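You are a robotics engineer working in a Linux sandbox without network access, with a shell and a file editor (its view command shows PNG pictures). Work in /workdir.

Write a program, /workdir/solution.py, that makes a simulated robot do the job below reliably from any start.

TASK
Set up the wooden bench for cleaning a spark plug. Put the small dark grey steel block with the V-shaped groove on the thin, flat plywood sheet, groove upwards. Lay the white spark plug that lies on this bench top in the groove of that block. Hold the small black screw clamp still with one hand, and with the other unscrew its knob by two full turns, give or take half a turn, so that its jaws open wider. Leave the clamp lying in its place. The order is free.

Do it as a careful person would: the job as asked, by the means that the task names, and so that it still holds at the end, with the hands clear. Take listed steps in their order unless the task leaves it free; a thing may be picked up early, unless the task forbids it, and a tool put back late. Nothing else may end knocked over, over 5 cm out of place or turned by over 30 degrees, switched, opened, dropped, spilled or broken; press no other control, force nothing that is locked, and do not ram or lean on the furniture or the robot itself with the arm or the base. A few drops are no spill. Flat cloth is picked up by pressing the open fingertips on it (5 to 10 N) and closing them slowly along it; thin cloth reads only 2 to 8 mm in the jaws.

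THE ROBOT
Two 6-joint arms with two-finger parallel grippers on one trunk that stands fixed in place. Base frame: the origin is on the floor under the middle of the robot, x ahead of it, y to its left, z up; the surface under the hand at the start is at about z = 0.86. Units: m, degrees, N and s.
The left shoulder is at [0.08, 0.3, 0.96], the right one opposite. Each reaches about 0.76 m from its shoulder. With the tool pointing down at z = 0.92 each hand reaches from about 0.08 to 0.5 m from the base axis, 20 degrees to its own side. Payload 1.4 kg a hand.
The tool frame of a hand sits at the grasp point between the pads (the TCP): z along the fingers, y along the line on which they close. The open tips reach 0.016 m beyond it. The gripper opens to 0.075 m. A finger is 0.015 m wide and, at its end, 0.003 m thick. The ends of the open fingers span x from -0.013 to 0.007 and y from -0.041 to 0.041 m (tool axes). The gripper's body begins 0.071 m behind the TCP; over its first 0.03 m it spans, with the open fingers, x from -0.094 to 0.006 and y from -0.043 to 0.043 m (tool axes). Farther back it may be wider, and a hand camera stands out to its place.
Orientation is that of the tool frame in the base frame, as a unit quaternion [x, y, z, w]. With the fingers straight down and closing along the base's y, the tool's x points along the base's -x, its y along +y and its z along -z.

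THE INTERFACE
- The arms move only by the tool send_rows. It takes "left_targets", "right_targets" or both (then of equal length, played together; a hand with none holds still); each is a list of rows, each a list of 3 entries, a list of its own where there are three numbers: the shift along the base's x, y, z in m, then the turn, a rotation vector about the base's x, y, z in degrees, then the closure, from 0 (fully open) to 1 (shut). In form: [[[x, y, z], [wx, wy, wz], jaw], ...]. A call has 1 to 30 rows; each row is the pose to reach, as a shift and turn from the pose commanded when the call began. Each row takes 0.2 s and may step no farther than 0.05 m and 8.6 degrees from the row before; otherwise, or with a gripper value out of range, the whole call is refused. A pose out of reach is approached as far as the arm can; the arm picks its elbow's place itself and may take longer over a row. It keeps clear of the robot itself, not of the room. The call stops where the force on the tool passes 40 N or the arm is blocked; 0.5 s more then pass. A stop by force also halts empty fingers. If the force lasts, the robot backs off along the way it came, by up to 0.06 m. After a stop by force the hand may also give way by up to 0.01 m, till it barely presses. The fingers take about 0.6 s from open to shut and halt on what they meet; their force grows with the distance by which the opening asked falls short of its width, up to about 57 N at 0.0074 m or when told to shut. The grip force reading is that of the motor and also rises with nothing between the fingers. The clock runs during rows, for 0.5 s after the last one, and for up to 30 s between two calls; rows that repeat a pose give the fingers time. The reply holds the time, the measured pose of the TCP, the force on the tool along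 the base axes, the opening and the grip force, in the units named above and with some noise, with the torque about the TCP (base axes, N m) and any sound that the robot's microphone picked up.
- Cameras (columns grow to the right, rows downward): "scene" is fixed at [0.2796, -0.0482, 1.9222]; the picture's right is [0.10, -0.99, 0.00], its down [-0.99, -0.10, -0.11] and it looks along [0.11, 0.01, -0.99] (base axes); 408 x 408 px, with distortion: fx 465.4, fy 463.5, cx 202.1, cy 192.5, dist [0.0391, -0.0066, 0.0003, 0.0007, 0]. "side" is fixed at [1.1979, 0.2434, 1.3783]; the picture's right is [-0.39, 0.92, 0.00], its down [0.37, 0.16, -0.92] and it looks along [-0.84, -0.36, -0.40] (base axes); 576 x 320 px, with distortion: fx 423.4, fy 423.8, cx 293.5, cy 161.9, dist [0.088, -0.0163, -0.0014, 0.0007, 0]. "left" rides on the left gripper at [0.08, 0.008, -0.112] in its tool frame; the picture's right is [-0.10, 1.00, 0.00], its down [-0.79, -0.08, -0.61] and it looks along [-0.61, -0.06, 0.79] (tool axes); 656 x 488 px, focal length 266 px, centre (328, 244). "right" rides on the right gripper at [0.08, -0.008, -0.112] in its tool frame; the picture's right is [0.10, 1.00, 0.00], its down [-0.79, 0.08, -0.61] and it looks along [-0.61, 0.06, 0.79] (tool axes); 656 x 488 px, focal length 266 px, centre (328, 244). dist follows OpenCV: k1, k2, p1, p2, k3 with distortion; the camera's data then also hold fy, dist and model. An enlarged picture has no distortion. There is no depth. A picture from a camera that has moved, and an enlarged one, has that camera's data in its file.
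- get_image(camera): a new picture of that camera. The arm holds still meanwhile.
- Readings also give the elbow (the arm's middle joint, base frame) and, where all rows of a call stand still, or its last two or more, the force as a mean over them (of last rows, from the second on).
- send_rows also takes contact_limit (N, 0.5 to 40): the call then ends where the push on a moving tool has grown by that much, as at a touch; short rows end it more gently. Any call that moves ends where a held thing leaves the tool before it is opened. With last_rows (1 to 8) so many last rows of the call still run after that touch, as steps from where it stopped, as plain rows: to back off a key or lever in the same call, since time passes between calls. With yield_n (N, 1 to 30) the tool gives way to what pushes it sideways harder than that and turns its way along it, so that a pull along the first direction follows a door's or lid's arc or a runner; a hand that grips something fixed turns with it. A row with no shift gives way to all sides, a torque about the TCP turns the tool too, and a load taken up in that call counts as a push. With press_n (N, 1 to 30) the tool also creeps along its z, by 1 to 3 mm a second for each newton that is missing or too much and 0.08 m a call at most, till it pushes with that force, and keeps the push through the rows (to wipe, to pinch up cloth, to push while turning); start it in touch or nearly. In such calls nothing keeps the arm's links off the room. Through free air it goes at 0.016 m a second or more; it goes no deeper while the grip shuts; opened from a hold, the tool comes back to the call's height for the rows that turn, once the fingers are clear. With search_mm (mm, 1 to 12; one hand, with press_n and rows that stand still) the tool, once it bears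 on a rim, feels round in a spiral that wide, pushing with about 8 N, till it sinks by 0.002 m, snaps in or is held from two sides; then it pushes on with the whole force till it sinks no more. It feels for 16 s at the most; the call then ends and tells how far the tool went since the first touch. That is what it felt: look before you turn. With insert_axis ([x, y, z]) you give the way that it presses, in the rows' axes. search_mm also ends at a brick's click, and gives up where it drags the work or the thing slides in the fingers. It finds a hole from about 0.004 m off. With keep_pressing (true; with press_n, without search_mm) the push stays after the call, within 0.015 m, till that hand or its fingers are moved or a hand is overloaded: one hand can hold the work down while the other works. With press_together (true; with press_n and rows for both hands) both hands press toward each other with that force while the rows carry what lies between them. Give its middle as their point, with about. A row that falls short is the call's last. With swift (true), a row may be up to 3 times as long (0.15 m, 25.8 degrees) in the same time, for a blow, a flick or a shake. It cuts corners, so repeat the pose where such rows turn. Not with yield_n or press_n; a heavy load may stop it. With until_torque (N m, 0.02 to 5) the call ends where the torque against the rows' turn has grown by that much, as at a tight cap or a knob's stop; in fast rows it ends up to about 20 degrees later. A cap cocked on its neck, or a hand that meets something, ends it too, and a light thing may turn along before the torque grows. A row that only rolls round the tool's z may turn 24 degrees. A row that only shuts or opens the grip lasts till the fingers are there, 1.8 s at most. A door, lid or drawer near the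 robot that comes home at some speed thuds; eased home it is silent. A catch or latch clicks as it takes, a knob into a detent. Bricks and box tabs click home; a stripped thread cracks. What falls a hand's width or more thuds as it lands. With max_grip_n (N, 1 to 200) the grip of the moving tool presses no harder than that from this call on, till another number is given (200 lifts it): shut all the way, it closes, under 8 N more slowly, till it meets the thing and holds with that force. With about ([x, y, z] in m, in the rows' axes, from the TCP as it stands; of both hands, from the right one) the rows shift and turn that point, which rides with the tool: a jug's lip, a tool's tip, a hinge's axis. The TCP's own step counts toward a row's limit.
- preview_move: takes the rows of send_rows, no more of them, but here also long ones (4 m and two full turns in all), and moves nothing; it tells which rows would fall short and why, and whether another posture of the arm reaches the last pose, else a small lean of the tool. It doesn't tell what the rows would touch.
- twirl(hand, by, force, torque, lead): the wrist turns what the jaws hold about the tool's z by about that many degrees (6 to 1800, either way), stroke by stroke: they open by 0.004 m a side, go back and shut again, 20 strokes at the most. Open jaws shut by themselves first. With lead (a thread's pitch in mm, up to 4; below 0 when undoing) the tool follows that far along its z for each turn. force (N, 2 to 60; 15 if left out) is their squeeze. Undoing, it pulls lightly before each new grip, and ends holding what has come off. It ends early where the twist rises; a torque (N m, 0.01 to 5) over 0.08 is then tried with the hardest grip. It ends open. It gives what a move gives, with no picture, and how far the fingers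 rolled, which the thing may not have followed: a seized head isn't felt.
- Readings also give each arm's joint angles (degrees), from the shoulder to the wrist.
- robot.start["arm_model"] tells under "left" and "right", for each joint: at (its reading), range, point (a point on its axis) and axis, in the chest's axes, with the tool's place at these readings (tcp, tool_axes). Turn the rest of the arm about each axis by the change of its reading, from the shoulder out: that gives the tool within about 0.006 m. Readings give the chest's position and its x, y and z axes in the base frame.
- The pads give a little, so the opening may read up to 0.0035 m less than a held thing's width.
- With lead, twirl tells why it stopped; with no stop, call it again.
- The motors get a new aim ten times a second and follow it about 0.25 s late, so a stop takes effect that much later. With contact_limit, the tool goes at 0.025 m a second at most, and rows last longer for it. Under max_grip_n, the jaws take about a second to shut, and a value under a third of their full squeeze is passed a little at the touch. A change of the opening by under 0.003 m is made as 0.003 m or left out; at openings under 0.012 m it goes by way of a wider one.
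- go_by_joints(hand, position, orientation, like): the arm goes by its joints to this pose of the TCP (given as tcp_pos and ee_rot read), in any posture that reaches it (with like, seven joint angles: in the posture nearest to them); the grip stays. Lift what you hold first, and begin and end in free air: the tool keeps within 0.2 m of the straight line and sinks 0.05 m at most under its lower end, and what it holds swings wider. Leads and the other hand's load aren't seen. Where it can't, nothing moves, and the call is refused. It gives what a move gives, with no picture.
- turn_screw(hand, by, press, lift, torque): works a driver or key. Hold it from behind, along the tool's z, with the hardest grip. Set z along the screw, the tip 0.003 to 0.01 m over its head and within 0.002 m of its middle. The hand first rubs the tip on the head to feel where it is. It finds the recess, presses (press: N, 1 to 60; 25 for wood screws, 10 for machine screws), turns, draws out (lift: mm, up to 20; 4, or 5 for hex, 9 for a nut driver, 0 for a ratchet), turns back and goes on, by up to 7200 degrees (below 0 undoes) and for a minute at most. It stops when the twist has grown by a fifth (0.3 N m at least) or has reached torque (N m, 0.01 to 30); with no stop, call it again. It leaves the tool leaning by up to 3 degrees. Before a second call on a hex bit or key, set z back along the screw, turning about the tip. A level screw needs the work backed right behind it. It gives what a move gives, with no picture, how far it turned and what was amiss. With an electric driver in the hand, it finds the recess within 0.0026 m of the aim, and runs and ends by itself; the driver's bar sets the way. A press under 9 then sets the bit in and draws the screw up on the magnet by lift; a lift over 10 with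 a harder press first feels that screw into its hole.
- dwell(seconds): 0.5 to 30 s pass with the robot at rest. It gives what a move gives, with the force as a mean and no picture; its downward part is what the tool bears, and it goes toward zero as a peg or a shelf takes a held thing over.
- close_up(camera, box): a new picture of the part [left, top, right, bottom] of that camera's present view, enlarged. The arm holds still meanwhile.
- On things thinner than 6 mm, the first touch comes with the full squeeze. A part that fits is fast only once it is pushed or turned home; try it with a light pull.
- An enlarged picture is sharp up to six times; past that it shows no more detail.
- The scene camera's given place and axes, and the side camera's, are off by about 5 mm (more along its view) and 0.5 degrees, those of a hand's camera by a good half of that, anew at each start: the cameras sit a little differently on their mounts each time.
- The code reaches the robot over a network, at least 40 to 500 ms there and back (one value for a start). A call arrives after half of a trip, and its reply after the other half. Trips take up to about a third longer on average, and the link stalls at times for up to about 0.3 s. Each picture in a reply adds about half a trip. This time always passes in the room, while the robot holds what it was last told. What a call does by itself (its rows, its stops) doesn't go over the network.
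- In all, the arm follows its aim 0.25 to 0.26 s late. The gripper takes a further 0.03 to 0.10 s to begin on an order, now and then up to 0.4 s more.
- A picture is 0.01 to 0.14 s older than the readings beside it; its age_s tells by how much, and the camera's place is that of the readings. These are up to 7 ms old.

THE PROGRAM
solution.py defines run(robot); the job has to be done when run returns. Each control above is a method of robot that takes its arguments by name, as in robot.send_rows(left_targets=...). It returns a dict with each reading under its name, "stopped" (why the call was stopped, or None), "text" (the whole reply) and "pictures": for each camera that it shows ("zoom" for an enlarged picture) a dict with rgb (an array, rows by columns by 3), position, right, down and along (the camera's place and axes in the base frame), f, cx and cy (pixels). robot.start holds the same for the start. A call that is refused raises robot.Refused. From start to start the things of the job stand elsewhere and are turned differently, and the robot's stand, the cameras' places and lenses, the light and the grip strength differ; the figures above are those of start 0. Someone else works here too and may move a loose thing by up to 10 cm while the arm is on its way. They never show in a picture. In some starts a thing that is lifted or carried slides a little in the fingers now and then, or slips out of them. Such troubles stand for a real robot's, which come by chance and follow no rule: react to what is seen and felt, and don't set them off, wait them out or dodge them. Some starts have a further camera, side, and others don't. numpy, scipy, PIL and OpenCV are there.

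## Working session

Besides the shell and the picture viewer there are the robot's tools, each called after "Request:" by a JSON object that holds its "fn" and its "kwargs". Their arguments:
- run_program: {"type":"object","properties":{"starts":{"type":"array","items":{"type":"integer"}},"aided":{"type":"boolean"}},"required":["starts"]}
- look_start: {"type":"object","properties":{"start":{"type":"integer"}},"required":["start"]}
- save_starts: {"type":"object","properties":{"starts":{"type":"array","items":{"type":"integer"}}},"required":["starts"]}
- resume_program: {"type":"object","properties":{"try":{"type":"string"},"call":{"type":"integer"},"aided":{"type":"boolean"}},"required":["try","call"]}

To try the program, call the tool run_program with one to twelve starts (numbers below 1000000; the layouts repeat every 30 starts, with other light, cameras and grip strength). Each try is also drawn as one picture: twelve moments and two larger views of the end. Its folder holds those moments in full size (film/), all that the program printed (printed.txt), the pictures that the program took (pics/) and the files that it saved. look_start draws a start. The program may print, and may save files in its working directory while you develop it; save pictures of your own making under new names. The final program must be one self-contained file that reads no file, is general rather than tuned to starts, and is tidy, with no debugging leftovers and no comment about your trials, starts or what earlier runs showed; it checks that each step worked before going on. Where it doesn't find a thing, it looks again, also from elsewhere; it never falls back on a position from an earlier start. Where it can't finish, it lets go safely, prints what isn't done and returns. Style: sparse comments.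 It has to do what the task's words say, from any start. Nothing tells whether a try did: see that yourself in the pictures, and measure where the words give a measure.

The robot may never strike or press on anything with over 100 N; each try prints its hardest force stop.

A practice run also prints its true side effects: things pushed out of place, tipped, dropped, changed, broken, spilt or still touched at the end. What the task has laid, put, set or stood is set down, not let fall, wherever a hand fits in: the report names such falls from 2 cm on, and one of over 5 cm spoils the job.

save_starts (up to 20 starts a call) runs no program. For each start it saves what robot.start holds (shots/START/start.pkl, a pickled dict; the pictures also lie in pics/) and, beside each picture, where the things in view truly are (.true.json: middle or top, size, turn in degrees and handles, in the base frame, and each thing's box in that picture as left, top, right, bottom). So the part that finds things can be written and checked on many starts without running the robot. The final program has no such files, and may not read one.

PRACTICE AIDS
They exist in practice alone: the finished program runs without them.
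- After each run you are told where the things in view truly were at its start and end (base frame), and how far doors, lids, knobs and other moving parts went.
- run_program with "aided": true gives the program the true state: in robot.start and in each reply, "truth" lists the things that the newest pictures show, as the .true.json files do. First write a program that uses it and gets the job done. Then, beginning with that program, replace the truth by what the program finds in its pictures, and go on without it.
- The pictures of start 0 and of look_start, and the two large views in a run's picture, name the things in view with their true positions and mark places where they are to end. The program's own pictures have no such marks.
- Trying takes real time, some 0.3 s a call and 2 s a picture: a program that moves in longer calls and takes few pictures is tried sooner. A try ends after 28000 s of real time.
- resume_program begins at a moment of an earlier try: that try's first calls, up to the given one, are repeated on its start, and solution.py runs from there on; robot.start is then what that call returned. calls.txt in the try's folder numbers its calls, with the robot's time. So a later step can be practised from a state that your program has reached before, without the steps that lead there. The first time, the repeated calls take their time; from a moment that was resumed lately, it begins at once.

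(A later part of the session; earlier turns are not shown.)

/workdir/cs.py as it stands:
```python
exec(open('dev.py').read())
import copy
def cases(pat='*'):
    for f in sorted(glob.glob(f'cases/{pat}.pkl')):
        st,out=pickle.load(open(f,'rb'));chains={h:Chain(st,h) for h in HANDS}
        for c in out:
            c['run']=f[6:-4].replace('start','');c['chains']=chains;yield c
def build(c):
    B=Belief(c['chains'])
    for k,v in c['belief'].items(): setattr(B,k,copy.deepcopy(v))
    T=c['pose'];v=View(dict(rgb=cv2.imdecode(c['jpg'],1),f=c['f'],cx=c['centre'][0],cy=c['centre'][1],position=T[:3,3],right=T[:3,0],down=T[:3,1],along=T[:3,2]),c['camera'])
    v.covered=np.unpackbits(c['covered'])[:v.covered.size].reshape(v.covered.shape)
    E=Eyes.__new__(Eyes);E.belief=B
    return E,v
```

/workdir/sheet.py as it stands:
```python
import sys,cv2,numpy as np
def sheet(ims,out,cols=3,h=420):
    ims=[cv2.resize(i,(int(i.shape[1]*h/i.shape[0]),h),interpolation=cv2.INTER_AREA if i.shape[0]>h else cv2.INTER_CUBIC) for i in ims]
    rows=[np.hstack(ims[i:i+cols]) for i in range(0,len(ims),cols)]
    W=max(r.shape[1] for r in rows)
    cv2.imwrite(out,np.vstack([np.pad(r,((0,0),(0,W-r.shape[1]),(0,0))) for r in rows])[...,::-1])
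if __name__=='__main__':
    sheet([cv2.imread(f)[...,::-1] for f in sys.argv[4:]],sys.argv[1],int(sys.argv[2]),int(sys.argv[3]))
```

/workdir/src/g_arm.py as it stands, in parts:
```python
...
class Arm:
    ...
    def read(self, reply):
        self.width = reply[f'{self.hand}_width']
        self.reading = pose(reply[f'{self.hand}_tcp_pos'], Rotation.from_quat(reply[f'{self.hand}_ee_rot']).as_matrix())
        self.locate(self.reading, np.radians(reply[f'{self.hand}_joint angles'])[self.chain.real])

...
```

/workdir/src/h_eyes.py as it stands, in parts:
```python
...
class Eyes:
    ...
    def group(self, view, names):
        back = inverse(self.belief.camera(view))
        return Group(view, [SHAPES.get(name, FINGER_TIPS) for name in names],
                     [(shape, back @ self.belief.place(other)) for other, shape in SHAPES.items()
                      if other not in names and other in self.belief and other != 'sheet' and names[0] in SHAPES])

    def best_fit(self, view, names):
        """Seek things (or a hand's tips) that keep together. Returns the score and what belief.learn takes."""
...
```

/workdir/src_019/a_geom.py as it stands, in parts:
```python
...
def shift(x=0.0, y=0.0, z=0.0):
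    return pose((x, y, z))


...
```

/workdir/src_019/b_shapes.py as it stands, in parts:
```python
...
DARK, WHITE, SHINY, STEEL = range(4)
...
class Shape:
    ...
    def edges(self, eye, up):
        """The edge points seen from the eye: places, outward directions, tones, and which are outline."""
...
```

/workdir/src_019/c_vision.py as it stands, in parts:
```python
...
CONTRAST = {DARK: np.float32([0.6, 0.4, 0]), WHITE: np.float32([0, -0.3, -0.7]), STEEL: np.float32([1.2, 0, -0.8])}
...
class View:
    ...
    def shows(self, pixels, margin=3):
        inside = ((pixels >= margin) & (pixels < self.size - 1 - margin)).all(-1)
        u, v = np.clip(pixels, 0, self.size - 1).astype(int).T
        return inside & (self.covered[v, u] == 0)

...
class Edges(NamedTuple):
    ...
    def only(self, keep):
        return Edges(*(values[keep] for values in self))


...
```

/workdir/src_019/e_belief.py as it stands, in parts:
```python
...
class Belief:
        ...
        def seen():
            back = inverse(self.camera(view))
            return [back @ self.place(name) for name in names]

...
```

```bash
cd /workdir && export OMP_NUM_THREADS=1 OPENBLAS_NUM_THREADS=1; cat > t28.py <<'EOF'
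exec(open('cs.py').read())
old=edge_strength
def variant(k):
    def f(across,along,tone):
        size=np.sqrt((across**2).mean(-1));clean=size**2/(size**2+3*(along**2).mean(-1)+1e-8)
        if tone!=SHINY: size=np.maximum(across@CONTRAST[tone],k[tone]*size)
        return clean*size/(size+.1)
    return f
new=variant({0:.3,1:.3,3:.9})
name,cams=sys.argv[1],sys.argv[2].split(',');rows=[];seen={};T=[];F=[]
rng=np.random.default_rng(0)
def pic(E,v,r,txt):
    im=v.rgb.copy()
    if r:
        for e in E.group(v,[name]).edges(r[1]):
            for u,w in e.only(e.free&v.shows(e.pixels)).pixels: cv2.circle(im,(int(u*8),int(w*8)),9,(0,255,0),-1,cv2.LINE_AA,3)
    cv2.putText(im,txt,(4,30),0,.9,(255,255,0),2);return im
for c in cases():
    if c['names']!=[name] or c['camera'] not in cams or c['score']<.24 or c['belief']['parents'][name] or 'find' in c['caller']: continue
    if c['run'] in('020_51','020_57') and name=='plug' and c['belief']['anchors']['plug'][2,3]>.88: continue
    seen[c['run']]=seen.get(c['run'],0)+1
    if seen[c['run']]>7: continue
    a=rng.uniform(0,7);d=rng.uniform(.022,.04)
    for off in (0,1):
        ss=[]
        for f in (old,new):
            edge_strength=f;E,v=build(c);E.belief.anchors[name]=shift(off*d*np.cos(a),off*d*np.sin(a))@E.belief.anchors[name]
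            s,r=E.best_fit(v,[name])
            if off and r and np.linalg.norm(r[1][0][:3,3]-c['fit'][:3,3])<.004: s=0
            ss.append(s)
        (F if off else T).append((s,ss[0],pic(E,v,r,f"{c['run']}#{c['n']} {ss[0]:.2f}>{s:.2f}")))
T.sort(key=lambda r:r[0]);F.sort(key=lambda r:-r[0])
for i in (1,0): print(name,cams,len(T),'true',np.sort([r[i] for r in T])[[0,2,5,10,len(T)//2]].round(2),'false',np.sort([r[i] for r in F])[::-1][[0,2,5,10,len(T)//2]].round(2))
cv2.imwrite(f'v/{name}_{cams[0]}.png',np.vstack([np.hstack([cv2.resize(r[2],(300,230)) for r in R[:6]]) for R in (T,F)])[...,::-1])
EOF
(python t28.py block left,right & (python t28.py plug left,right; python t28.py block scene; python t28.py plug scene); wait); python sheet.py v/a.png 1 460 v/block_left.png v/plug_left.png
```

```text
plug ['left', 'right'] 105 true [0.26 0.31 0.51 0.53 0.58] false [0.54 0.31 0.26 0.19 0.11]
plug ['left', 'right'] 105 true [0.26 0.32 0.52 0.53 0.58] false [0.53 0.31 0.26 0.23 0.12]
block ['left', 'right'] 160 true [0.26 0.27 0.29 0.32 0.53] false [0.49 0.44 0.4  0.32 0.07]
block ['left', 'right'] 160 true [0.31 0.41 0.47 0.49 0.59] false [0.57 0.53 0.43 0.38 0.16]
block ['scene'] 119 true [0.28 0.34 0.41 0.44 0.52] false [0.47 0.38 0.29 0.25 0.  ]
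block ['scene'] 119 true [0.28 0.43 0.46 0.47 0.56] false [0.5  0.42 0.35 0.27 0.  ]
plug ['scene'] 113 true [0.31 0.32 0.48 0.49 0.59] false [0.57 0.52 0.33 0.3  0.  ]
plug ['scene'] 113 true [0.31 0.33 0.5  0.51 0.6 ] false [0.57 0.52 0.35 0.3  0.  ]
```

View /workdir/v/a.png

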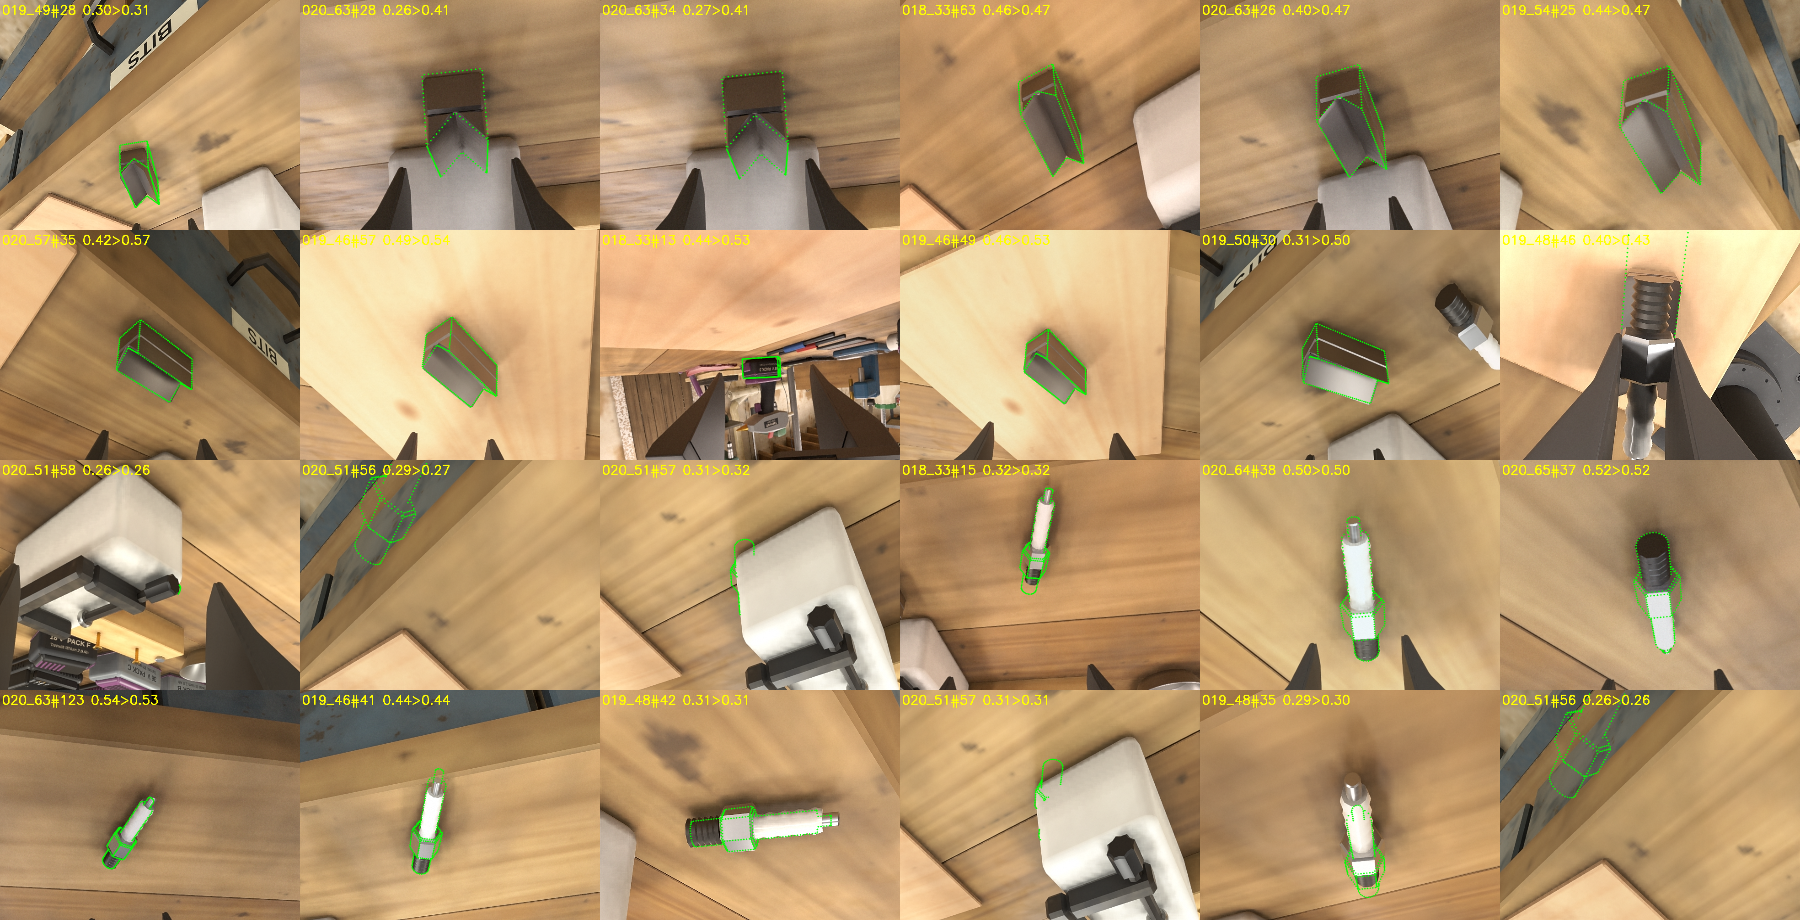

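```bash
cd /workdir && grep -n -A22 "PLAN block" runs/020_start61/log.txt | sed -n 3,16p | cut -c1-190; grep -n "sheet" runs/020_start61/log.txt | cut -c1-150 | tail -5;  sed -n 120,128p runs/020_start51/log.txt | cut -c1-170; grep -h "settle" runs/020_start6[1-5]/log.txt runs/020_start5[2389]/log.txt | awk '{print $5}' | sort | uniq -c
```

```text
105:[153 t417] PLAN block right cost 4.3 w0.022 pick (414.8,126.5,880.2 h-171.6 t135.0) drop (546.3,-244.4,886.4 h-173.5 t135.0) goal (553.6,-243.6,866.0 h6.5 t0.0) final True askew 0
106-[155 t426] fit#26 right:block score 0.53 [0.55] [1.] step [-3.1  0.8 -0.3] [ 1.   0.2 -0.2] at (422.7,124.6,860.8 h8.7 t1.0) 0.2s
107-[157 t429] fit#27 right:block score 0.53 [0.55] [1.] step [-2.7  0.9 -0.3] [ 0.4 -0.   0.1] at (423.4,125.0,860.9 h8.4 t0.7) 0.2s
108-[158 t432] settle right 0 calls, before [0.64 0.19 0.77] left [0.64 0.19 0.77] [ 0.24 -0.03 -0.05] sag [-0.07 -0.04  0.16 -0.35 -0.18 -0.01]
109-[159 t434] jaws right 0 (30,) -> 21.8 grip 30.0 F [-2.4, -4.1, 0.3] tool (415.3,125.8,878.4 h-171.5 t135.4)
110-[162 t444] fit#28 right:block score 0.56 [0.58] [0.8] step [ 0.9 -7.9 -2.8] [20.3  1.5  0.2] at (545.8,-247.6,880.0 h6.0 t21.6) 0.3s
111-[163 t444] fit#29 scene:sheet score 0.77 [0.77] [0.86] step [-0.  -0.  -0.1] [-0. -0.  0.] at (544.7,-218.5,860.1 h66.4 t0.1) 0.0s
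112-[163 t444] SET DOWN block (554.4,-243.9,866.0 h6.4 t0.0) in hand [5.93 0.12 1.86] [ 0.7  20.1  -0.68] width 0.0218
113-[167 t456] settle right 3 calls, before [ 0.12 -0.14  1.24] left [1.03 0.16 1.13] [ 0.19 -0.43 -0.01] sag [ 0.04 -0.58 -0.74 -1.15  0.01  0.03]
114-[169 t460] settle right 1 calls, before [ -0.16   0.56 -10.08] left [ -5.09  -0.36 -14.72] [-0.1   2.13 -0.  ] sag [ 0.04 -0.58 -0.74 -1.15  0.01  0.03]
115-[171 t464] jaws right 40 () -> 39.8 grip 0.1 F [-1.5, 0.1, 0.1] tool (546.1,-244.9,902.0 h-173.2 t112.8)
116-[174 t473] fit#30 scene:sheet score 0.75 [0.75] [1.] step [ 3.5  6.9 -2.5] [-0.   0.1  0.3] at (552.7,-218.6,860.1 h66.1 t0.0) 0.4s
117-[175 t473] fit#31 scene:block score 0.58 [0.58] [1.] step [ 1.8  1.1 -0.7] [-0.1 -0.2 -0. ] at (556.3,-242.9,866.3 h6.5 t0.2) 0.3s
118-[176 t473] fit#32 scene:plug score 0.60 [0.6] [1.] step [ 0.  -0.   0.1] [0. 0. 0.] at (470.7,43.5,868.9 h120.4 t0.0) 0.3s
90:[136 t363] find sheet scene True (544.4,-216.4,860.0 h66.4 t0.0) 1.3s
111:[163 t444] fit#29 scene:sheet score 0.77 [0.77] [0.86] step [-0.  -0.  -0.1] [-0. -0.  0.] at (544.7,-218.5,860.1 h66.4 t0.1) 0.0s
116:[174 t473] fit#30 scene:sheet score 0.75 [0.75] [1.] step [ 3.5  6.9 -2.5] [-0.   0.1  0.3] at (552.7,-218.6,860.1 h66.1 t0.0) 0.4s
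141:[210 t544] fit#46 scene:sheet score 0.75 [0.75] [1.] step [-0.  0. -0.] [-0. -0.  0.] at (551.2,-220.3,860.0 h65.9 t0.0) 0.6s
148:[216 t544] fit#52 scene:sheet score 0.75 [0.75] [1.] step [ 0. -0. -0.] [-0. -0. -0.] at (550.7,-220.0,860.0 h65.9 t0.0) 0.4s
[182 t418] fit#35 left:plug score 0.58 [0.58] [1.] step [ 0.2 -0.6 -0.3] [ 0.2 -0.2  0.1] at (456.6,107.5,868.6 h-73.0 t0.2) 0.2s
[184 t421] fit#36 left:plug score 0.56 [0.56] [1.] step [-1.   0.8  0.3] [ 0.2 -0.3 -0. ] at (455.7,106.2,869.5 h-73.1 t0.3) 0.3s
[185 t423] settle left 0 calls, before [-0.23  0.13 -0.66] left [-0.23  0.13 -0.66] [0.14 0.27 0.17] sag [ 0.03 -0.    0.09 -0.06  0.03  0.06]
[186 t425] jaws left 0 (30,) -> 20.0 grip 29.2 F [1.5, 0.2, 1.7] tool (455.2,111.3,878.2 h106.8 t149.9)
[189 t432] fit#37 left:plug score 0.66 [0.66] [0.69] step [ 0.   0.1 -1.3] [ 1.  -0.4 -0.2] at (449.2,-110.6,917.1 h-57.6 t1.1) 0.3s
[190 t432] fit#38 left:block score 0.62 [0.62] [0.79] step [-1.  2.  1.] [-0.3 -0.   0.1] at (452.9,-117.4,867.4 h123.0 t0.2) 0.1s
[191 t432] fit#39 scene:plug score 0.00 [0.] [0.] step [0. 0. 0.] [0. 0. 0.] at (449.3,-109.1,915.7 h-57.5 t1.3) 0.1s
[192 t432] fit#40 side:plug score 0.27 [0.27] [0.68] step [ 7.2  4.6 -1.5] [-0.1  0.3 -0.2] at (453.5,-102.5,911.9 h-57.7 t1.4) 0.4s
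[192 t432] SET DOWN plug (450.3,-111.5,894.5 h-57.0 t0.1) in hand [ 0.43  0.06 -2.82] [0.39 1.25 0.06] width 0.02
    100 0
     50 1
     71 2
     32 3
```

```bash
cd /workdir; ls; wc -l src/*; cat build.sh; cat src/a_geom.py src/b_shapes.py src/c_vision.py
```

```text
__pycache__
build.sh
cal.pkl
cases
cs.py
dev.py
dev_tail.py
ed.py
exp_main.py
exp_settle.py
kin.py
lst.py
ortho.py
pics
rect.py
rep.py
rq.py
runs
sheet.py
shots
solution.py
src
src_017
src_019
start0
t1.py
t10.py
t11.py
t12.py
t13.py
t14.py
t15.py
t16.py
t17.py
t18.py
t19.py
t2.py
t20.py
t21.py
t22.py
t23.py
t24.py
t25.py
t26.py
t27.py
t28.py
t3.py
t4.py
t5.py
t6.py
t7.py
t8.py
t9.py
v
   94 src/a_geom.py
  117 src/b_shapes.py
  240 src/c_vision.py
   78 src/d_chain.py
  164 src/e_belief.py
  120 src/f_room.py
  123 src/g_arm.py
  161 src/h_eyes.py
  117 src/i_bench.py
  125 src/j_clamp.py
  163 src/k_plan.py
  163 src/l_carry.py
   28 src/z_run.py
 1693 total
#!/bin/bash
# build.sh [main file] : development build
cd /workdir; cat src/[a-y]_*.py ${1:-src/z_run.py} dev_tail.py > solution.py; python -m py_compile solution.py
"""Set a bench up for cleaning a spark plug: V-block onto the plywood, plug into its groove,
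and the screw clamp opened by two turns."""
import itertools
from contextlib import suppress
from typing import NamedTuple

import cv2
import numpy as np
from scipy.spatial import ConvexHull
from scipy.spatial.transform import Rotation

MM = 0.001
UP = np.array([0.0, 0.0, 1.0])


class Failed(Exception):
    """A step could not be done."""


# ---------------------------------------------------------------- poses (4 x 4 matrices)

def unit(v):
    v = np.asarray(v, float)
    return v / np.maximum(np.linalg.norm(v, axis=-1, keepdims=True), 1e-12)


def pose(position=(0, 0, 0), rotation=None):
    T = np.eye(4)
    T[:3, 3] = position
    if rotation is not None:
        T[:3, :3] = rotation
    return T


def turn(rotvec):
    return cv2.Rodrigues(np.asarray(rotvec, float))[0]


def rotvec(R):
    return Rotation.from_matrix(R[:3, :3]).as_rotvec()


def spin(axis, degrees):
    return pose(rotation=turn(np.eye(3)['xyz'.index(axis)] * np.radians(degrees)))


def shift(x=0.0, y=0.0, z=0.0):
    return pose((x, y, z))


def inverse(T):
    return pose(-T[:3, :3].T @ T[:3, 3], T[:3, :3].T)


def apply(T, points):
    return np.asarray(points) @ T[:3, :3].T + T[:3, 3]


def nudged(T, step):
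    """T shifted by step[:3] and turned about its own origin by step[3:], both in the outer axes."""
    return pose(T[:3, 3] + step[:3], turn(step[3:]) @ T[:3, :3])


def difference(A, B):
    """The step that nudges B to A."""
    return np.r_[A[:3, 3] - B[:3, 3], rotvec(A[:3, :3] @ B[:3, :3].T)]


def all_nudged(poses, steps):
    return [nudged(T, step) for T, step in zip(poses, steps.reshape(-1, 6))]


def differences(these, those):
    return np.concatenate([difference(A, B) for A, B in zip(these, those)])


def distance(A, B):
    """Metres and degrees between two poses."""
    step = difference(A, B)
    return np.linalg.norm(step[:3]), np.degrees(np.linalg.norm(step[3:]))


def heading(T):
    return np.degrees(np.arctan2(T[1, 0], T[0, 0]))


def tilt(T):
    return np.degrees(np.arccos(np.clip(T[2, 2], -1, 1)))


def skew(v):
    return np.array([[0, -v[2], v[1]], [v[2], 0, -v[0]], [-v[1], v[0], 0]])


# ---------------------------------------------------------------- shapes (drawn in mm)

DARK, WHITE, SHINY, STEEL = range(4)


def bevelled_box(low, high, bevel, steps=1):
    low, high = np.array(low, float), np.array(high, float)
    ways = [w for w in itertools.product(range(steps + 1), repeat=3) if sum(w) == steps]
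    return np.array([np.where(side, high - bevel, low + bevel) + (2 * np.array(side) - 1) * bevel * way
                     for side in itertools.product((0, 1), repeat=3) for way in unit(ways)])


def rod(profile, sides=16, y=0.0, phase=0.0):
    """Rings of (x, radius) round an axis along x."""
    angles = np.radians(phase) + np.arange(sides) * 2 * np.pi / sides
    return np.array([[x, y + r * np.cos(a), r * np.sin(a)] for x, r in profile for a in angles])


class Shape:
    """Convex parts (corners, tone, whether creases show) with points sampled along their edges.

    error is how far the real edges may lie from the drawn ones."""

    def __init__(self, parts, spacing=2.0, error=0.3):
        self.hulls, self.error, rows = [], error, []
        for corners, tone, creased in parts:
            hull = ConvexHull(corners)
            faces = hull.equations
            self.hulls.append(np.unique(faces.round(5), axis=0) * [1, 1, 1, MM])
            for i, neighbours in enumerate(hull.neighbors):
                for j in neighbours[neighbours > i]:
                    bend = faces[i, :3] @ faces[j, :3]
                    if bend > 0.9999:
                        continue
                    a, b = corners[np.intersect1d(hull.simplices[i], hull.simplices[j])]
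                    count = max(1, round(np.linalg.norm(b - a) / spacing))
                    rows += [np.r_[(a + (b - a) * (k + 0.5) / count) * MM, unit(b - a), faces[i, :3],
                                   faces[j, :3], tone, creased and bend < 0.87] for k in range(count)]
        rows = np.array(rows)
        for a, b in ((6, 9), (9, 6)):
            outside = rows[:, a:a + 3]
            inward = unit(outside * (outside * rows[:, b:b + 3]).sum(1, keepdims=True) - rows[:, b:b + 3])
            probes = np.c_[rows[:, :3] + 0.1 * MM * (outside + inward), np.ones(len(rows))]
            rows = rows[np.all([(probes @ hull.T).max(1) > 0 for hull in self.hulls], 0)]
        self.points, self.along, self.face_a, self.face_b = (rows[:, k:k + 3] for k in (0, 3, 6, 9))
        self.tone, self.creased = rows[:, 12].astype(int), rows[:, 13] > 0
        self.corners = np.vstack([part[0] for part in parts]) * MM

    def hit(self, eye, targets, reach=1.0):
        """Whether the rays from the eye meet the shape within reach times the way to the targets."""
        rays, met = targets - eye, np.zeros(len(targets), bool)
        for hull in self.hulls:
            gap, rate = hull[:, :3] @ eye + hull[:, 3], rays @ hull[:, :3].T
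            at = -gap / np.where(np.abs(rate) < 1e-12, 1e-12, rate)
            enter = np.where(rate < 0, at, 0).max(1)
            met |= enter < np.minimum(np.where(rate >= 0, at, np.inf).min(1), reach)
        return met

    def edges(self, eye, up):
        """The edge points seen from the eye: places, outward directions, tones, and which are outline."""
        sight = unit(eye - self.points)
        front_a, front_b = (self.face_a * sight).sum(1) > 0, (self.face_b * sight).sum(1) > 0
        keep = np.flatnonzero((front_a != front_b) | (front_a & self.creased))
        points, a, b, front_a, front_b, tone = (v[keep] for v in (self.points, self.face_a, self.face_b,
                                                                  front_a, front_b, self.tone))
        # Steel looks grey where it faces up; its other faces mirror the bench.
        grey_a, grey_b = (front & (tone == STEEL) & (face @ up > 0.5) for front, face in ((front_a, a), (front_b, b)))
        ridge = front_a & front_b & (grey_a != grey_b)
        out = unit(np.cross(self.along[keep], sight[keep]))
        away = np.where(ridge[:, None], (b - a) * np.where(grey_a, 1, -1)[:, None], a + b)
        out *= np.where((out * away).sum(1) < 0, -1, 1)[:, None]
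        seen = ~self.hit(eye, points + 0.2 * MM * unit(a + b))
        outline = ridge | (front_a != front_b) & ~self.hit(eye, points + 0.7 * MM * out, np.inf)
        tone = np.where(outline, np.where((tone == STEEL) & (grey_a == grey_b), DARK, tone), SHINY)
        return points[seen], out[seen], tone[seen], outline[seen]


BENCH_Z = 0.86
SHEET_SIZE = np.array([285, 205, 6]) * MM
BLOCK_SIZE = np.array([50, 22, 26]) * MM
STAND_SIZE = np.array([160, 75, 75]) * MM
BED_HEIGHT = 28.5 * MM
SCREW_Y, KNOB_END, PITCH = 27 * MM, -83 * MM, 3 * MM

# The block and the sheet have their origin in the middle of the foot; the groove runs along x.
BLOCK = Shape([(np.array([[x, s * y, z] for x in (-25, 25) for y, z in ((0, 0), (11, 0), (11, 26), (0, 15))]), STEEL, True)
               for s in (-1, 1)], 1.5)
SHEET = Shape([(bevelled_box((-142.5, -102.5, 0), (142.5, 102.5, 6), 0.3), WHITE, False)], 6, 1.0)
# The plug has its origin in the middle of the hexagon; x points to the terminal.
PLUG = Shape([(rod([(-26, 6.6), (-8.5, 6.6)]), DARK, False),
              (rod([(-8.5, 9.2), (-7.5, 10.4), (7.5, 10.4), (8.5, 9.2)], 6), SHINY, True),
              (rod([(8.5, 5.7), (40.5, 5.4)]), WHITE, False),
              (rod([(40.5, 2.4), (47.5, 2.4)]), SHINY, False)], 1.5)
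# The clamp has its origin in the middle of the frame; the knob is at -x.
FRAME = Shape([(bevelled_box((-55, -37, -9), (55, -21, 9), 2.8), DARK, True),
               (bevelled_box((-55, -21, -9), (-39, 37, 9), 2.8), DARK, True),
               (bevelled_box((41, -21, -9), (55, 37, 9), 2.8), DARK, True),
               (rod([(-58, 4.2), (3, 4.2)], y=27), DARK, False)])
SCREW = Shape([(rod([(-83, 7.6), (-82, 8.5), (-60, 8.5), (-59, 7.6)], y=27), DARK, False),
               (rod([(14.5, 7), (15.5, 8), (19.5, 8), (20.5, 7)], y=27), SHINY, False)], 1.0)
STAND = Shape([(bevelled_box((-80, -37.5, 0), (80, 37.5, 75), 8, 4), WHITE, False)], 4, 1.0)

# A finger's cross-sections in the tool's axes: z, least x, greatest x, thickness.
FINGER = np.array([(16, -4, 4, 2), (14, -6.8, 5.8, 2.7), (5, -12.5, 6, 4.4), (-7, -20.5, 6, 6.3), (-20, -29.5, 6, 9),
                   (-38, -43, 6.5, 14), (-55, -70, 6.5, 22), (-56, -90, 6.5, 22), (-71, -90, 6.5, 22)])


def finger_parts(width, count=len(FINGER) - 1, grown=0.0):
    return [np.array([[x, side * (width / MM / 2 + y), z + grown * (z > 15)] for z, least, most, thick in FINGER[k:k + 2]
                      for x in (least - grown, most + grown) for y in (-grown, thick + grown)])
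            for side in (-1, 1) for k in range(count)]


FINGER_TIPS = Shape([(part, DARK, False) for part in finger_parts(0.075, 4)], 1.0)
HAND_BODY = [bevelled_box((-96, -48, -102), (9, 48, -69), 1), bevelled_box((-98, -32, -215), (-12, 32, -100), 8)]


# ---------------------------------------------------------------- pictures

CONTRAST = {DARK: np.float32([0.6, 0.4, 0]), WHITE: np.float32([0, -0.3, -0.7]), STEEL: np.float32([1.2, 0, -0.8])}

WARMTH = np.float32([1, 0, -1])


class View:
    """A picture without distortion, and its camera's pose (x right, y down, z along)."""

    def __init__(self, picture, camera=None):
        self.f, self.centre = picture['f'], np.array([picture['cx'], picture['cy']])
        self.rgb = picture['rgb']
        if 'dist' in picture:
            lens = np.array([[self.f, 0, self.centre[0]], [0, picture['fy'], self.centre[1]], [0, 0, 1]])
            ideal = lens.copy()
            ideal[1, 1] = self.f
            self.rgb = cv2.undistort(self.rgb, lens, np.asarray(picture['dist'], float), None, ideal)
        axes = np.array([picture['right'], picture['down'], picture['along']]).T
        self.pose = pose(picture['position'], Rotation.from_matrix(axes).as_matrix())
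        self.size = np.array(self.rgb.shape[1::-1])
        self.level = np.log(self.rgb.astype(np.float32) + 25)
        self.covered = np.zeros(self.rgb.shape[:2], np.uint8)
        self.camera, self.cache = camera, {}

    def pixels(self, points):
        """Pixels of points that are given in the camera's axes."""
        return self.centre - 0.5 + self.f * points[..., :2] / np.maximum(points[..., 2:], 1e-3)

    def levelled(self, camera, middle, radius, grain):
        """What the camera at that pose shows round a point, redrawn as if it looked straight down."""
        eye, count = camera[:3, 3], int(radius / grain)
        steps = (np.arange(2 * count) + 0.5 - count) * grain
        across, down = np.meshgrid(steps, steps)
        points = apply(inverse(camera), middle + np.stack([across, -down, 0 * down], -1))
        at = self.pixels(points).astype(np.float32)
        rgb = cv2.remap(self.rgb, at[..., 0], at[..., 1], cv2.INTER_LINEAR, borderMode=cv2.BORDER_REPLICATE)
        view = View(dict(rgb=rgb, f=(eye[2] - middle[2]) / grain, position=eye,
                         cx=count + (eye[0] - middle[0]) / grain, cy=count - (eye[1] - middle[1]) / grain,
                         right=(1, 0, 0), down=(0, -1, 0), along=(0, 0, -1)))
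        view.covered[~(self.shows(at.reshape(-1, 2)).reshape(across.shape) & (points[..., 2] > 0.02))] = 1
        return view

    def cover(self, corners):
        """Mark what a convex body (camera's axes) hides."""
        corners = corners[corners[:, 2] > 0.015]
        if len(corners) >= 3:
            at = np.clip(self.pixels(corners), -20000, 20000).round().astype(np.int32)
            cv2.fillConvexPoly(self.covered, cv2.convexHull(at), 1)

    def shows(self, pixels, margin=3):
        inside = ((pixels >= margin) & (pixels < self.size - 1 - margin)).all(-1)
        u, v = np.clip(pixels, 0, self.size - 1).astype(int).T
        return inside & (self.covered[v, u] == 0)

    def slopes(self, blur):
        if blur not in self.cache:
            smooth = cv2.GaussianBlur(self.level, (0, 0), blur)
            self.cache[blur] = [cv2.Sobel(smooth, -1, 1 - k, k, scale=blur * 2.5 / 8) for k in (0, 1)]
        return self.cache[blur]

    def edges(self, shape, T, screens=()):
        """The edges of a shape at T (camera's axes), behind screens that are (shape, pose) too."""
        points, out, tones, outline = shape.edges(inverse(T)[:3, 3], (self.pose @ T)[2, :3])
        points, out = apply(T, points), out @ T[:3, :3].T
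        free = points[:, 2] > 0.02
        for other, place in screens:
            back = inverse(place)
            free &= ~other.hit(back[:3, 3], apply(back, points), 1 - 1.5 * MM / max(T[2, 3], 0.05))
        at = self.pixels(points)
        return Edges(points, at, unit(self.pixels(points + 0.1 * MM * out) - at), tones, outline, free)


class Edges(NamedTuple):
    points: np.ndarray
    pixels: np.ndarray
    normals: np.ndarray
    tones: np.ndarray
    outline: np.ndarray
    free: np.ndarray

    def only(self, keep):
        return Edges(*(values[keep] for values in self))


class Group:
    """Shapes that are fitted together, and fixed screens (shape, pose) that may hide them."""

    def __init__(self, view, shapes, screens=()):
        self.view, self.shapes, self.screens = view, shapes, list(screens)

    def edges(self, poses):
        placed = list(zip(self.shapes, poses))
        return [self.view.edges(*one, placed[:k] + placed[k + 1:] + self.screens) for k, one in enumerate(placed)]

    def outline(self, poses):
        edges = Edges(*map(np.concatenate, zip(*self.edges(poses))))
        return edges.only(edges.outline & edges.free)

    def agreement(self, poses):
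        """For each shape: how well the picture shows its outline (0 to 1), and the share of it that is in sight."""
        results = []
        for whole in self.edges(poses):
            edges = whole.only(self.view.shows(whole.pixels) & whole.outline & whole.free)
            if len(edges.points) < 10:
                results.append((0.0, 0.0))
                continue
            pixel = self.view.f * MM / edges.points[:, 2].mean()
            steps = np.linspace(-1, 1, 5) * max(0.8, 0.4 * pixel)
            strength = profiles(self.view, edges, steps, 1.0 if pixel < 3 else 1.5)[0].max(1)
            results.append((strength.mean(), len(edges.points) / whole.outline.sum()))
        return np.array(results).T

    def fit(self, poses, priors, covariance, reaches):
        """Refine the poses so that the edges meet the picture's, searching the given mm to each side.

        priors and covariance tell what is expected. Returns the poses and their covariance."""
        stiffness = known = np.linalg.inv(covariance)
        for reach in reaches:
            clues = [(slice(6 * k, 6 * k + 6), Clues(self.view, shape, T, edges, reach))
                     for k, (shape, T, edges) in enumerate(zip(self.shapes, poses, self.edges(poses)))
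                     if (self.view.shows(edges.pixels) & edges.free).sum() >= 10]
            step, drawn = np.zeros(len(known)), stiffness @ differences(priors, poses)
            for soft in (0.8, 0.6, 0.45):
                known, pull = stiffness.copy(), drawn.copy()
                for slot, clue in clues:
                    firmness, force = clue.weigh(step[slot], soft)
                    known[slot, slot] += firmness
                    pull[slot] += force
                step = np.linalg.solve(known, pull)
            poses = all_nudged(poses, step)
        return poses, np.linalg.inv(known)


def edge_strength(across, along, tone):
    """0 to 1: how much the slopes across and along an edge look like the rim of a part with that tone."""
    size = np.sqrt((across ** 2).mean(-1))
    clean = size ** 2 / (size ** 2 + 3 * (along ** 2).mean(-1) + 1e-8)
    if tone != SHINY:
        size = np.maximum(across @ CONTRAST[tone], 0)
    return clean * size / (size + 0.1)


def profiles(view, edges, steps, blur):
    """Edge strength and plain contrast at the given steps along each normal."""
    normals, tones = edges.normals, edges.tones
    where = (edges.pixels[:, None] + normals[:, None] * steps[:, None]).astype(np.float32)
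    du, dv = (cv2.remap(s, where[..., 0], where[..., 1], cv2.INTER_LINEAR) for s in view.slopes(blur))
    nu, nv = normals[:, None, :1], normals[:, None, 1:]
    across, along = du * nu + dv * nv, du * nv - dv * nu
    strength = np.zeros(across.shape[:2])
    for tone in np.unique(tones):
        strength[tones == tone] = edge_strength(across[tones == tone], along[tones == tone], tone)
    return strength, np.sqrt((across ** 2).sum(-1))


class Clues:
    """Where the picture has edges near those of a shape at T, and how these move with the pose."""

    def __init__(self, view, shape, T, edges, reach):
        edges = edges.only(view.shows(edges.pixels) & edges.free)
        points, normals = edges.points, edges.normals
        pixel = view.f * MM / points[:, 2].mean()
        self.width = width = max(reach * pixel, 1.2)
        steps = np.linspace(-1.6, 1.6, 25) * width
        strength, contrast = profiles(view, edges, steps, 1.0 if width < 6 else 1.5 if width < 12 else 2.5)
        before, here, after = contrast[:, :-2], contrast[:, 1:-1], contrast[:, 2:]
        self.merit = strength[:, 1:-1] * ((here >= before) & (here > after))
        self.places = steps[1:-1] + (steps[1] - steps[0]) * np.clip(
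            0.5 * (before - after) / np.minimum(before - 2 * here + after, -1e-9), -0.5, 0.5)
        lever = np.c_[normals, -(normals * points[:, :2]).sum(1) / points[:, 2]] * view.f / points[:, 2:]
        self.rate = np.c_[lever, np.cross(points - T[:3, 3], lever)]
        error = max(0.12 * width, shape.error * pixel, 0.4)
        self.trust = np.where(edges.outline, 1, 0.4) * min(0.3, 25 / len(points)) / error ** 2
        self.swell = edges.outline * max(shape.error * pixel, 0.3)

    def weigh(self, step, soft):
        """The normal equations once the pose has made that step. The whole outline may be swollen or shrunk."""
        votes = self.merit ** 2 * np.exp(-0.5 * ((self.places - (self.rate @ step)[:, None]) / (soft * self.width)) ** 2)
        total = votes.sum(1)
        weight, aim = self.trust * total / (total + 0.1), (votes * self.places).sum(1) / (total + 1e-9)
        shared = weight * self.swell
        weighed = self.rate.T * weight - np.outer(self.rate.T @ shared, shared) / (shared @ self.swell + 1)
        return weighed @ self.rate, weighed @ aim


def on_wood(view, edges):
    """The share of a small shape's outline that has warm wood outside it and a solid of its own tone inside."""
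    depths, tones = np.array([2.5, -2.5, -5, -8])[:, None, None] * MM, edges.tones
    places = edges.pixels + edges.normals * view.f * depths / edges.points[:, 2:]
    use = view.shows(places.reshape(-1, 2)).reshape(4, -1).all(0) & (tones != SHINY)
    if use.sum() < 10:
        return 0.0
    if 'wood' not in view.cache:
        view.cache['wood'] = np.percentile(view.level[view.covered == 0][::7] @ WARMTH, 75), cv2.blur(view.level, (3, 3))
    wood, smooth = view.cache['wood']
    levels = smooth[tuple(places[:, use].round().astype(int).T[::-1])]
    contrast = ((levels[:, :1] - levels[:, 1:]) * np.array([CONTRAST[tone] for tone in tones[use]])[:, None]).sum(2)
    return np.mean((levels[:, 0] @ WARMTH > 0.45 * wood) * np.clip(contrast.min(1) / 0.2, 0, 1))


def search(view, outlines, radius, count, cell=1.0):
    """Slide the outlines over the picture by radius pixels at most, in steps of cell pixels.

    Returns the best as (score, the outline's number, pixel shift)."""
    size = np.round(view.size / cell).astype(int)
    scale = size / view.size
    small = cv2.GaussianBlur(cv2.resize(view.level, tuple(size), interpolation=cv2.INTER_AREA), (0, 0), 0.7)
    du, dv = (cv2.Sobel(small, -1, 1 - k, k, scale=0.3) for k in (0, 1))
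    hidden = cv2.resize(view.covered, tuple(size), interpolation=cv2.INTER_NEAREST) > 0
    span = int(min(radius / cell, size.max())) + 1
    maps, found = {}, []

    def strength(tone, way):
        if (tone, way) not in maps:
            nu, nv = np.float32(np.cos(way * np.pi / 12)), np.float32(np.sin(way * np.pi / 12))
            plain = edge_strength(du * nu + dv * nv, du * nv - dv * nu, tone)
            wide = 0.5 * (plain + cv2.dilate(plain, np.ones((3, 3), np.uint8)))
            wide = np.where(hidden, 0.2, wide - 0.7 * cv2.blur(plain, (15, 15))).astype(np.float32)
            maps[tone, way] = np.pad(wide, 2 * span, constant_values=0.15)
        return maps[tone, way]

    for number, (_, at, normals, tones, _, _) in enumerate(outlines):
        cells = np.round((at + 0.5) * scale - 0.5).astype(int) + span
        use = np.flatnonzero(((cells >= 0) & (cells < size + 2 * span)).all(1))
        if len(use) < 10:
            continue
        use = use[np.linspace(0, len(use) - 1, min(len(use), 150)).astype(int)]
        ways = np.round(np.arctan2(normals[:, 1], normals[:, 0]) * 12 / np.pi).astype(int) % 24
        score = np.zeros((2 * span + 1, 2 * span + 1), np.float32)
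        for k in use:
            u, v = cells[k]
            score += strength(tones[k], ways[k])[v:v + 2 * span + 1, u:u + 2 * span + 1]
        for _ in range(2):
            v, u = np.unravel_index(score.argmax(), score.shape)
            found.append((score[v, u] / len(use), number, (np.array([u, v]) - span) / scale))
            score[max(0, v - 6):v + 7, max(0, u - 6):u + 7] = -np.inf
    return sorted(found, key=lambda f: -f[0])[:count]
```

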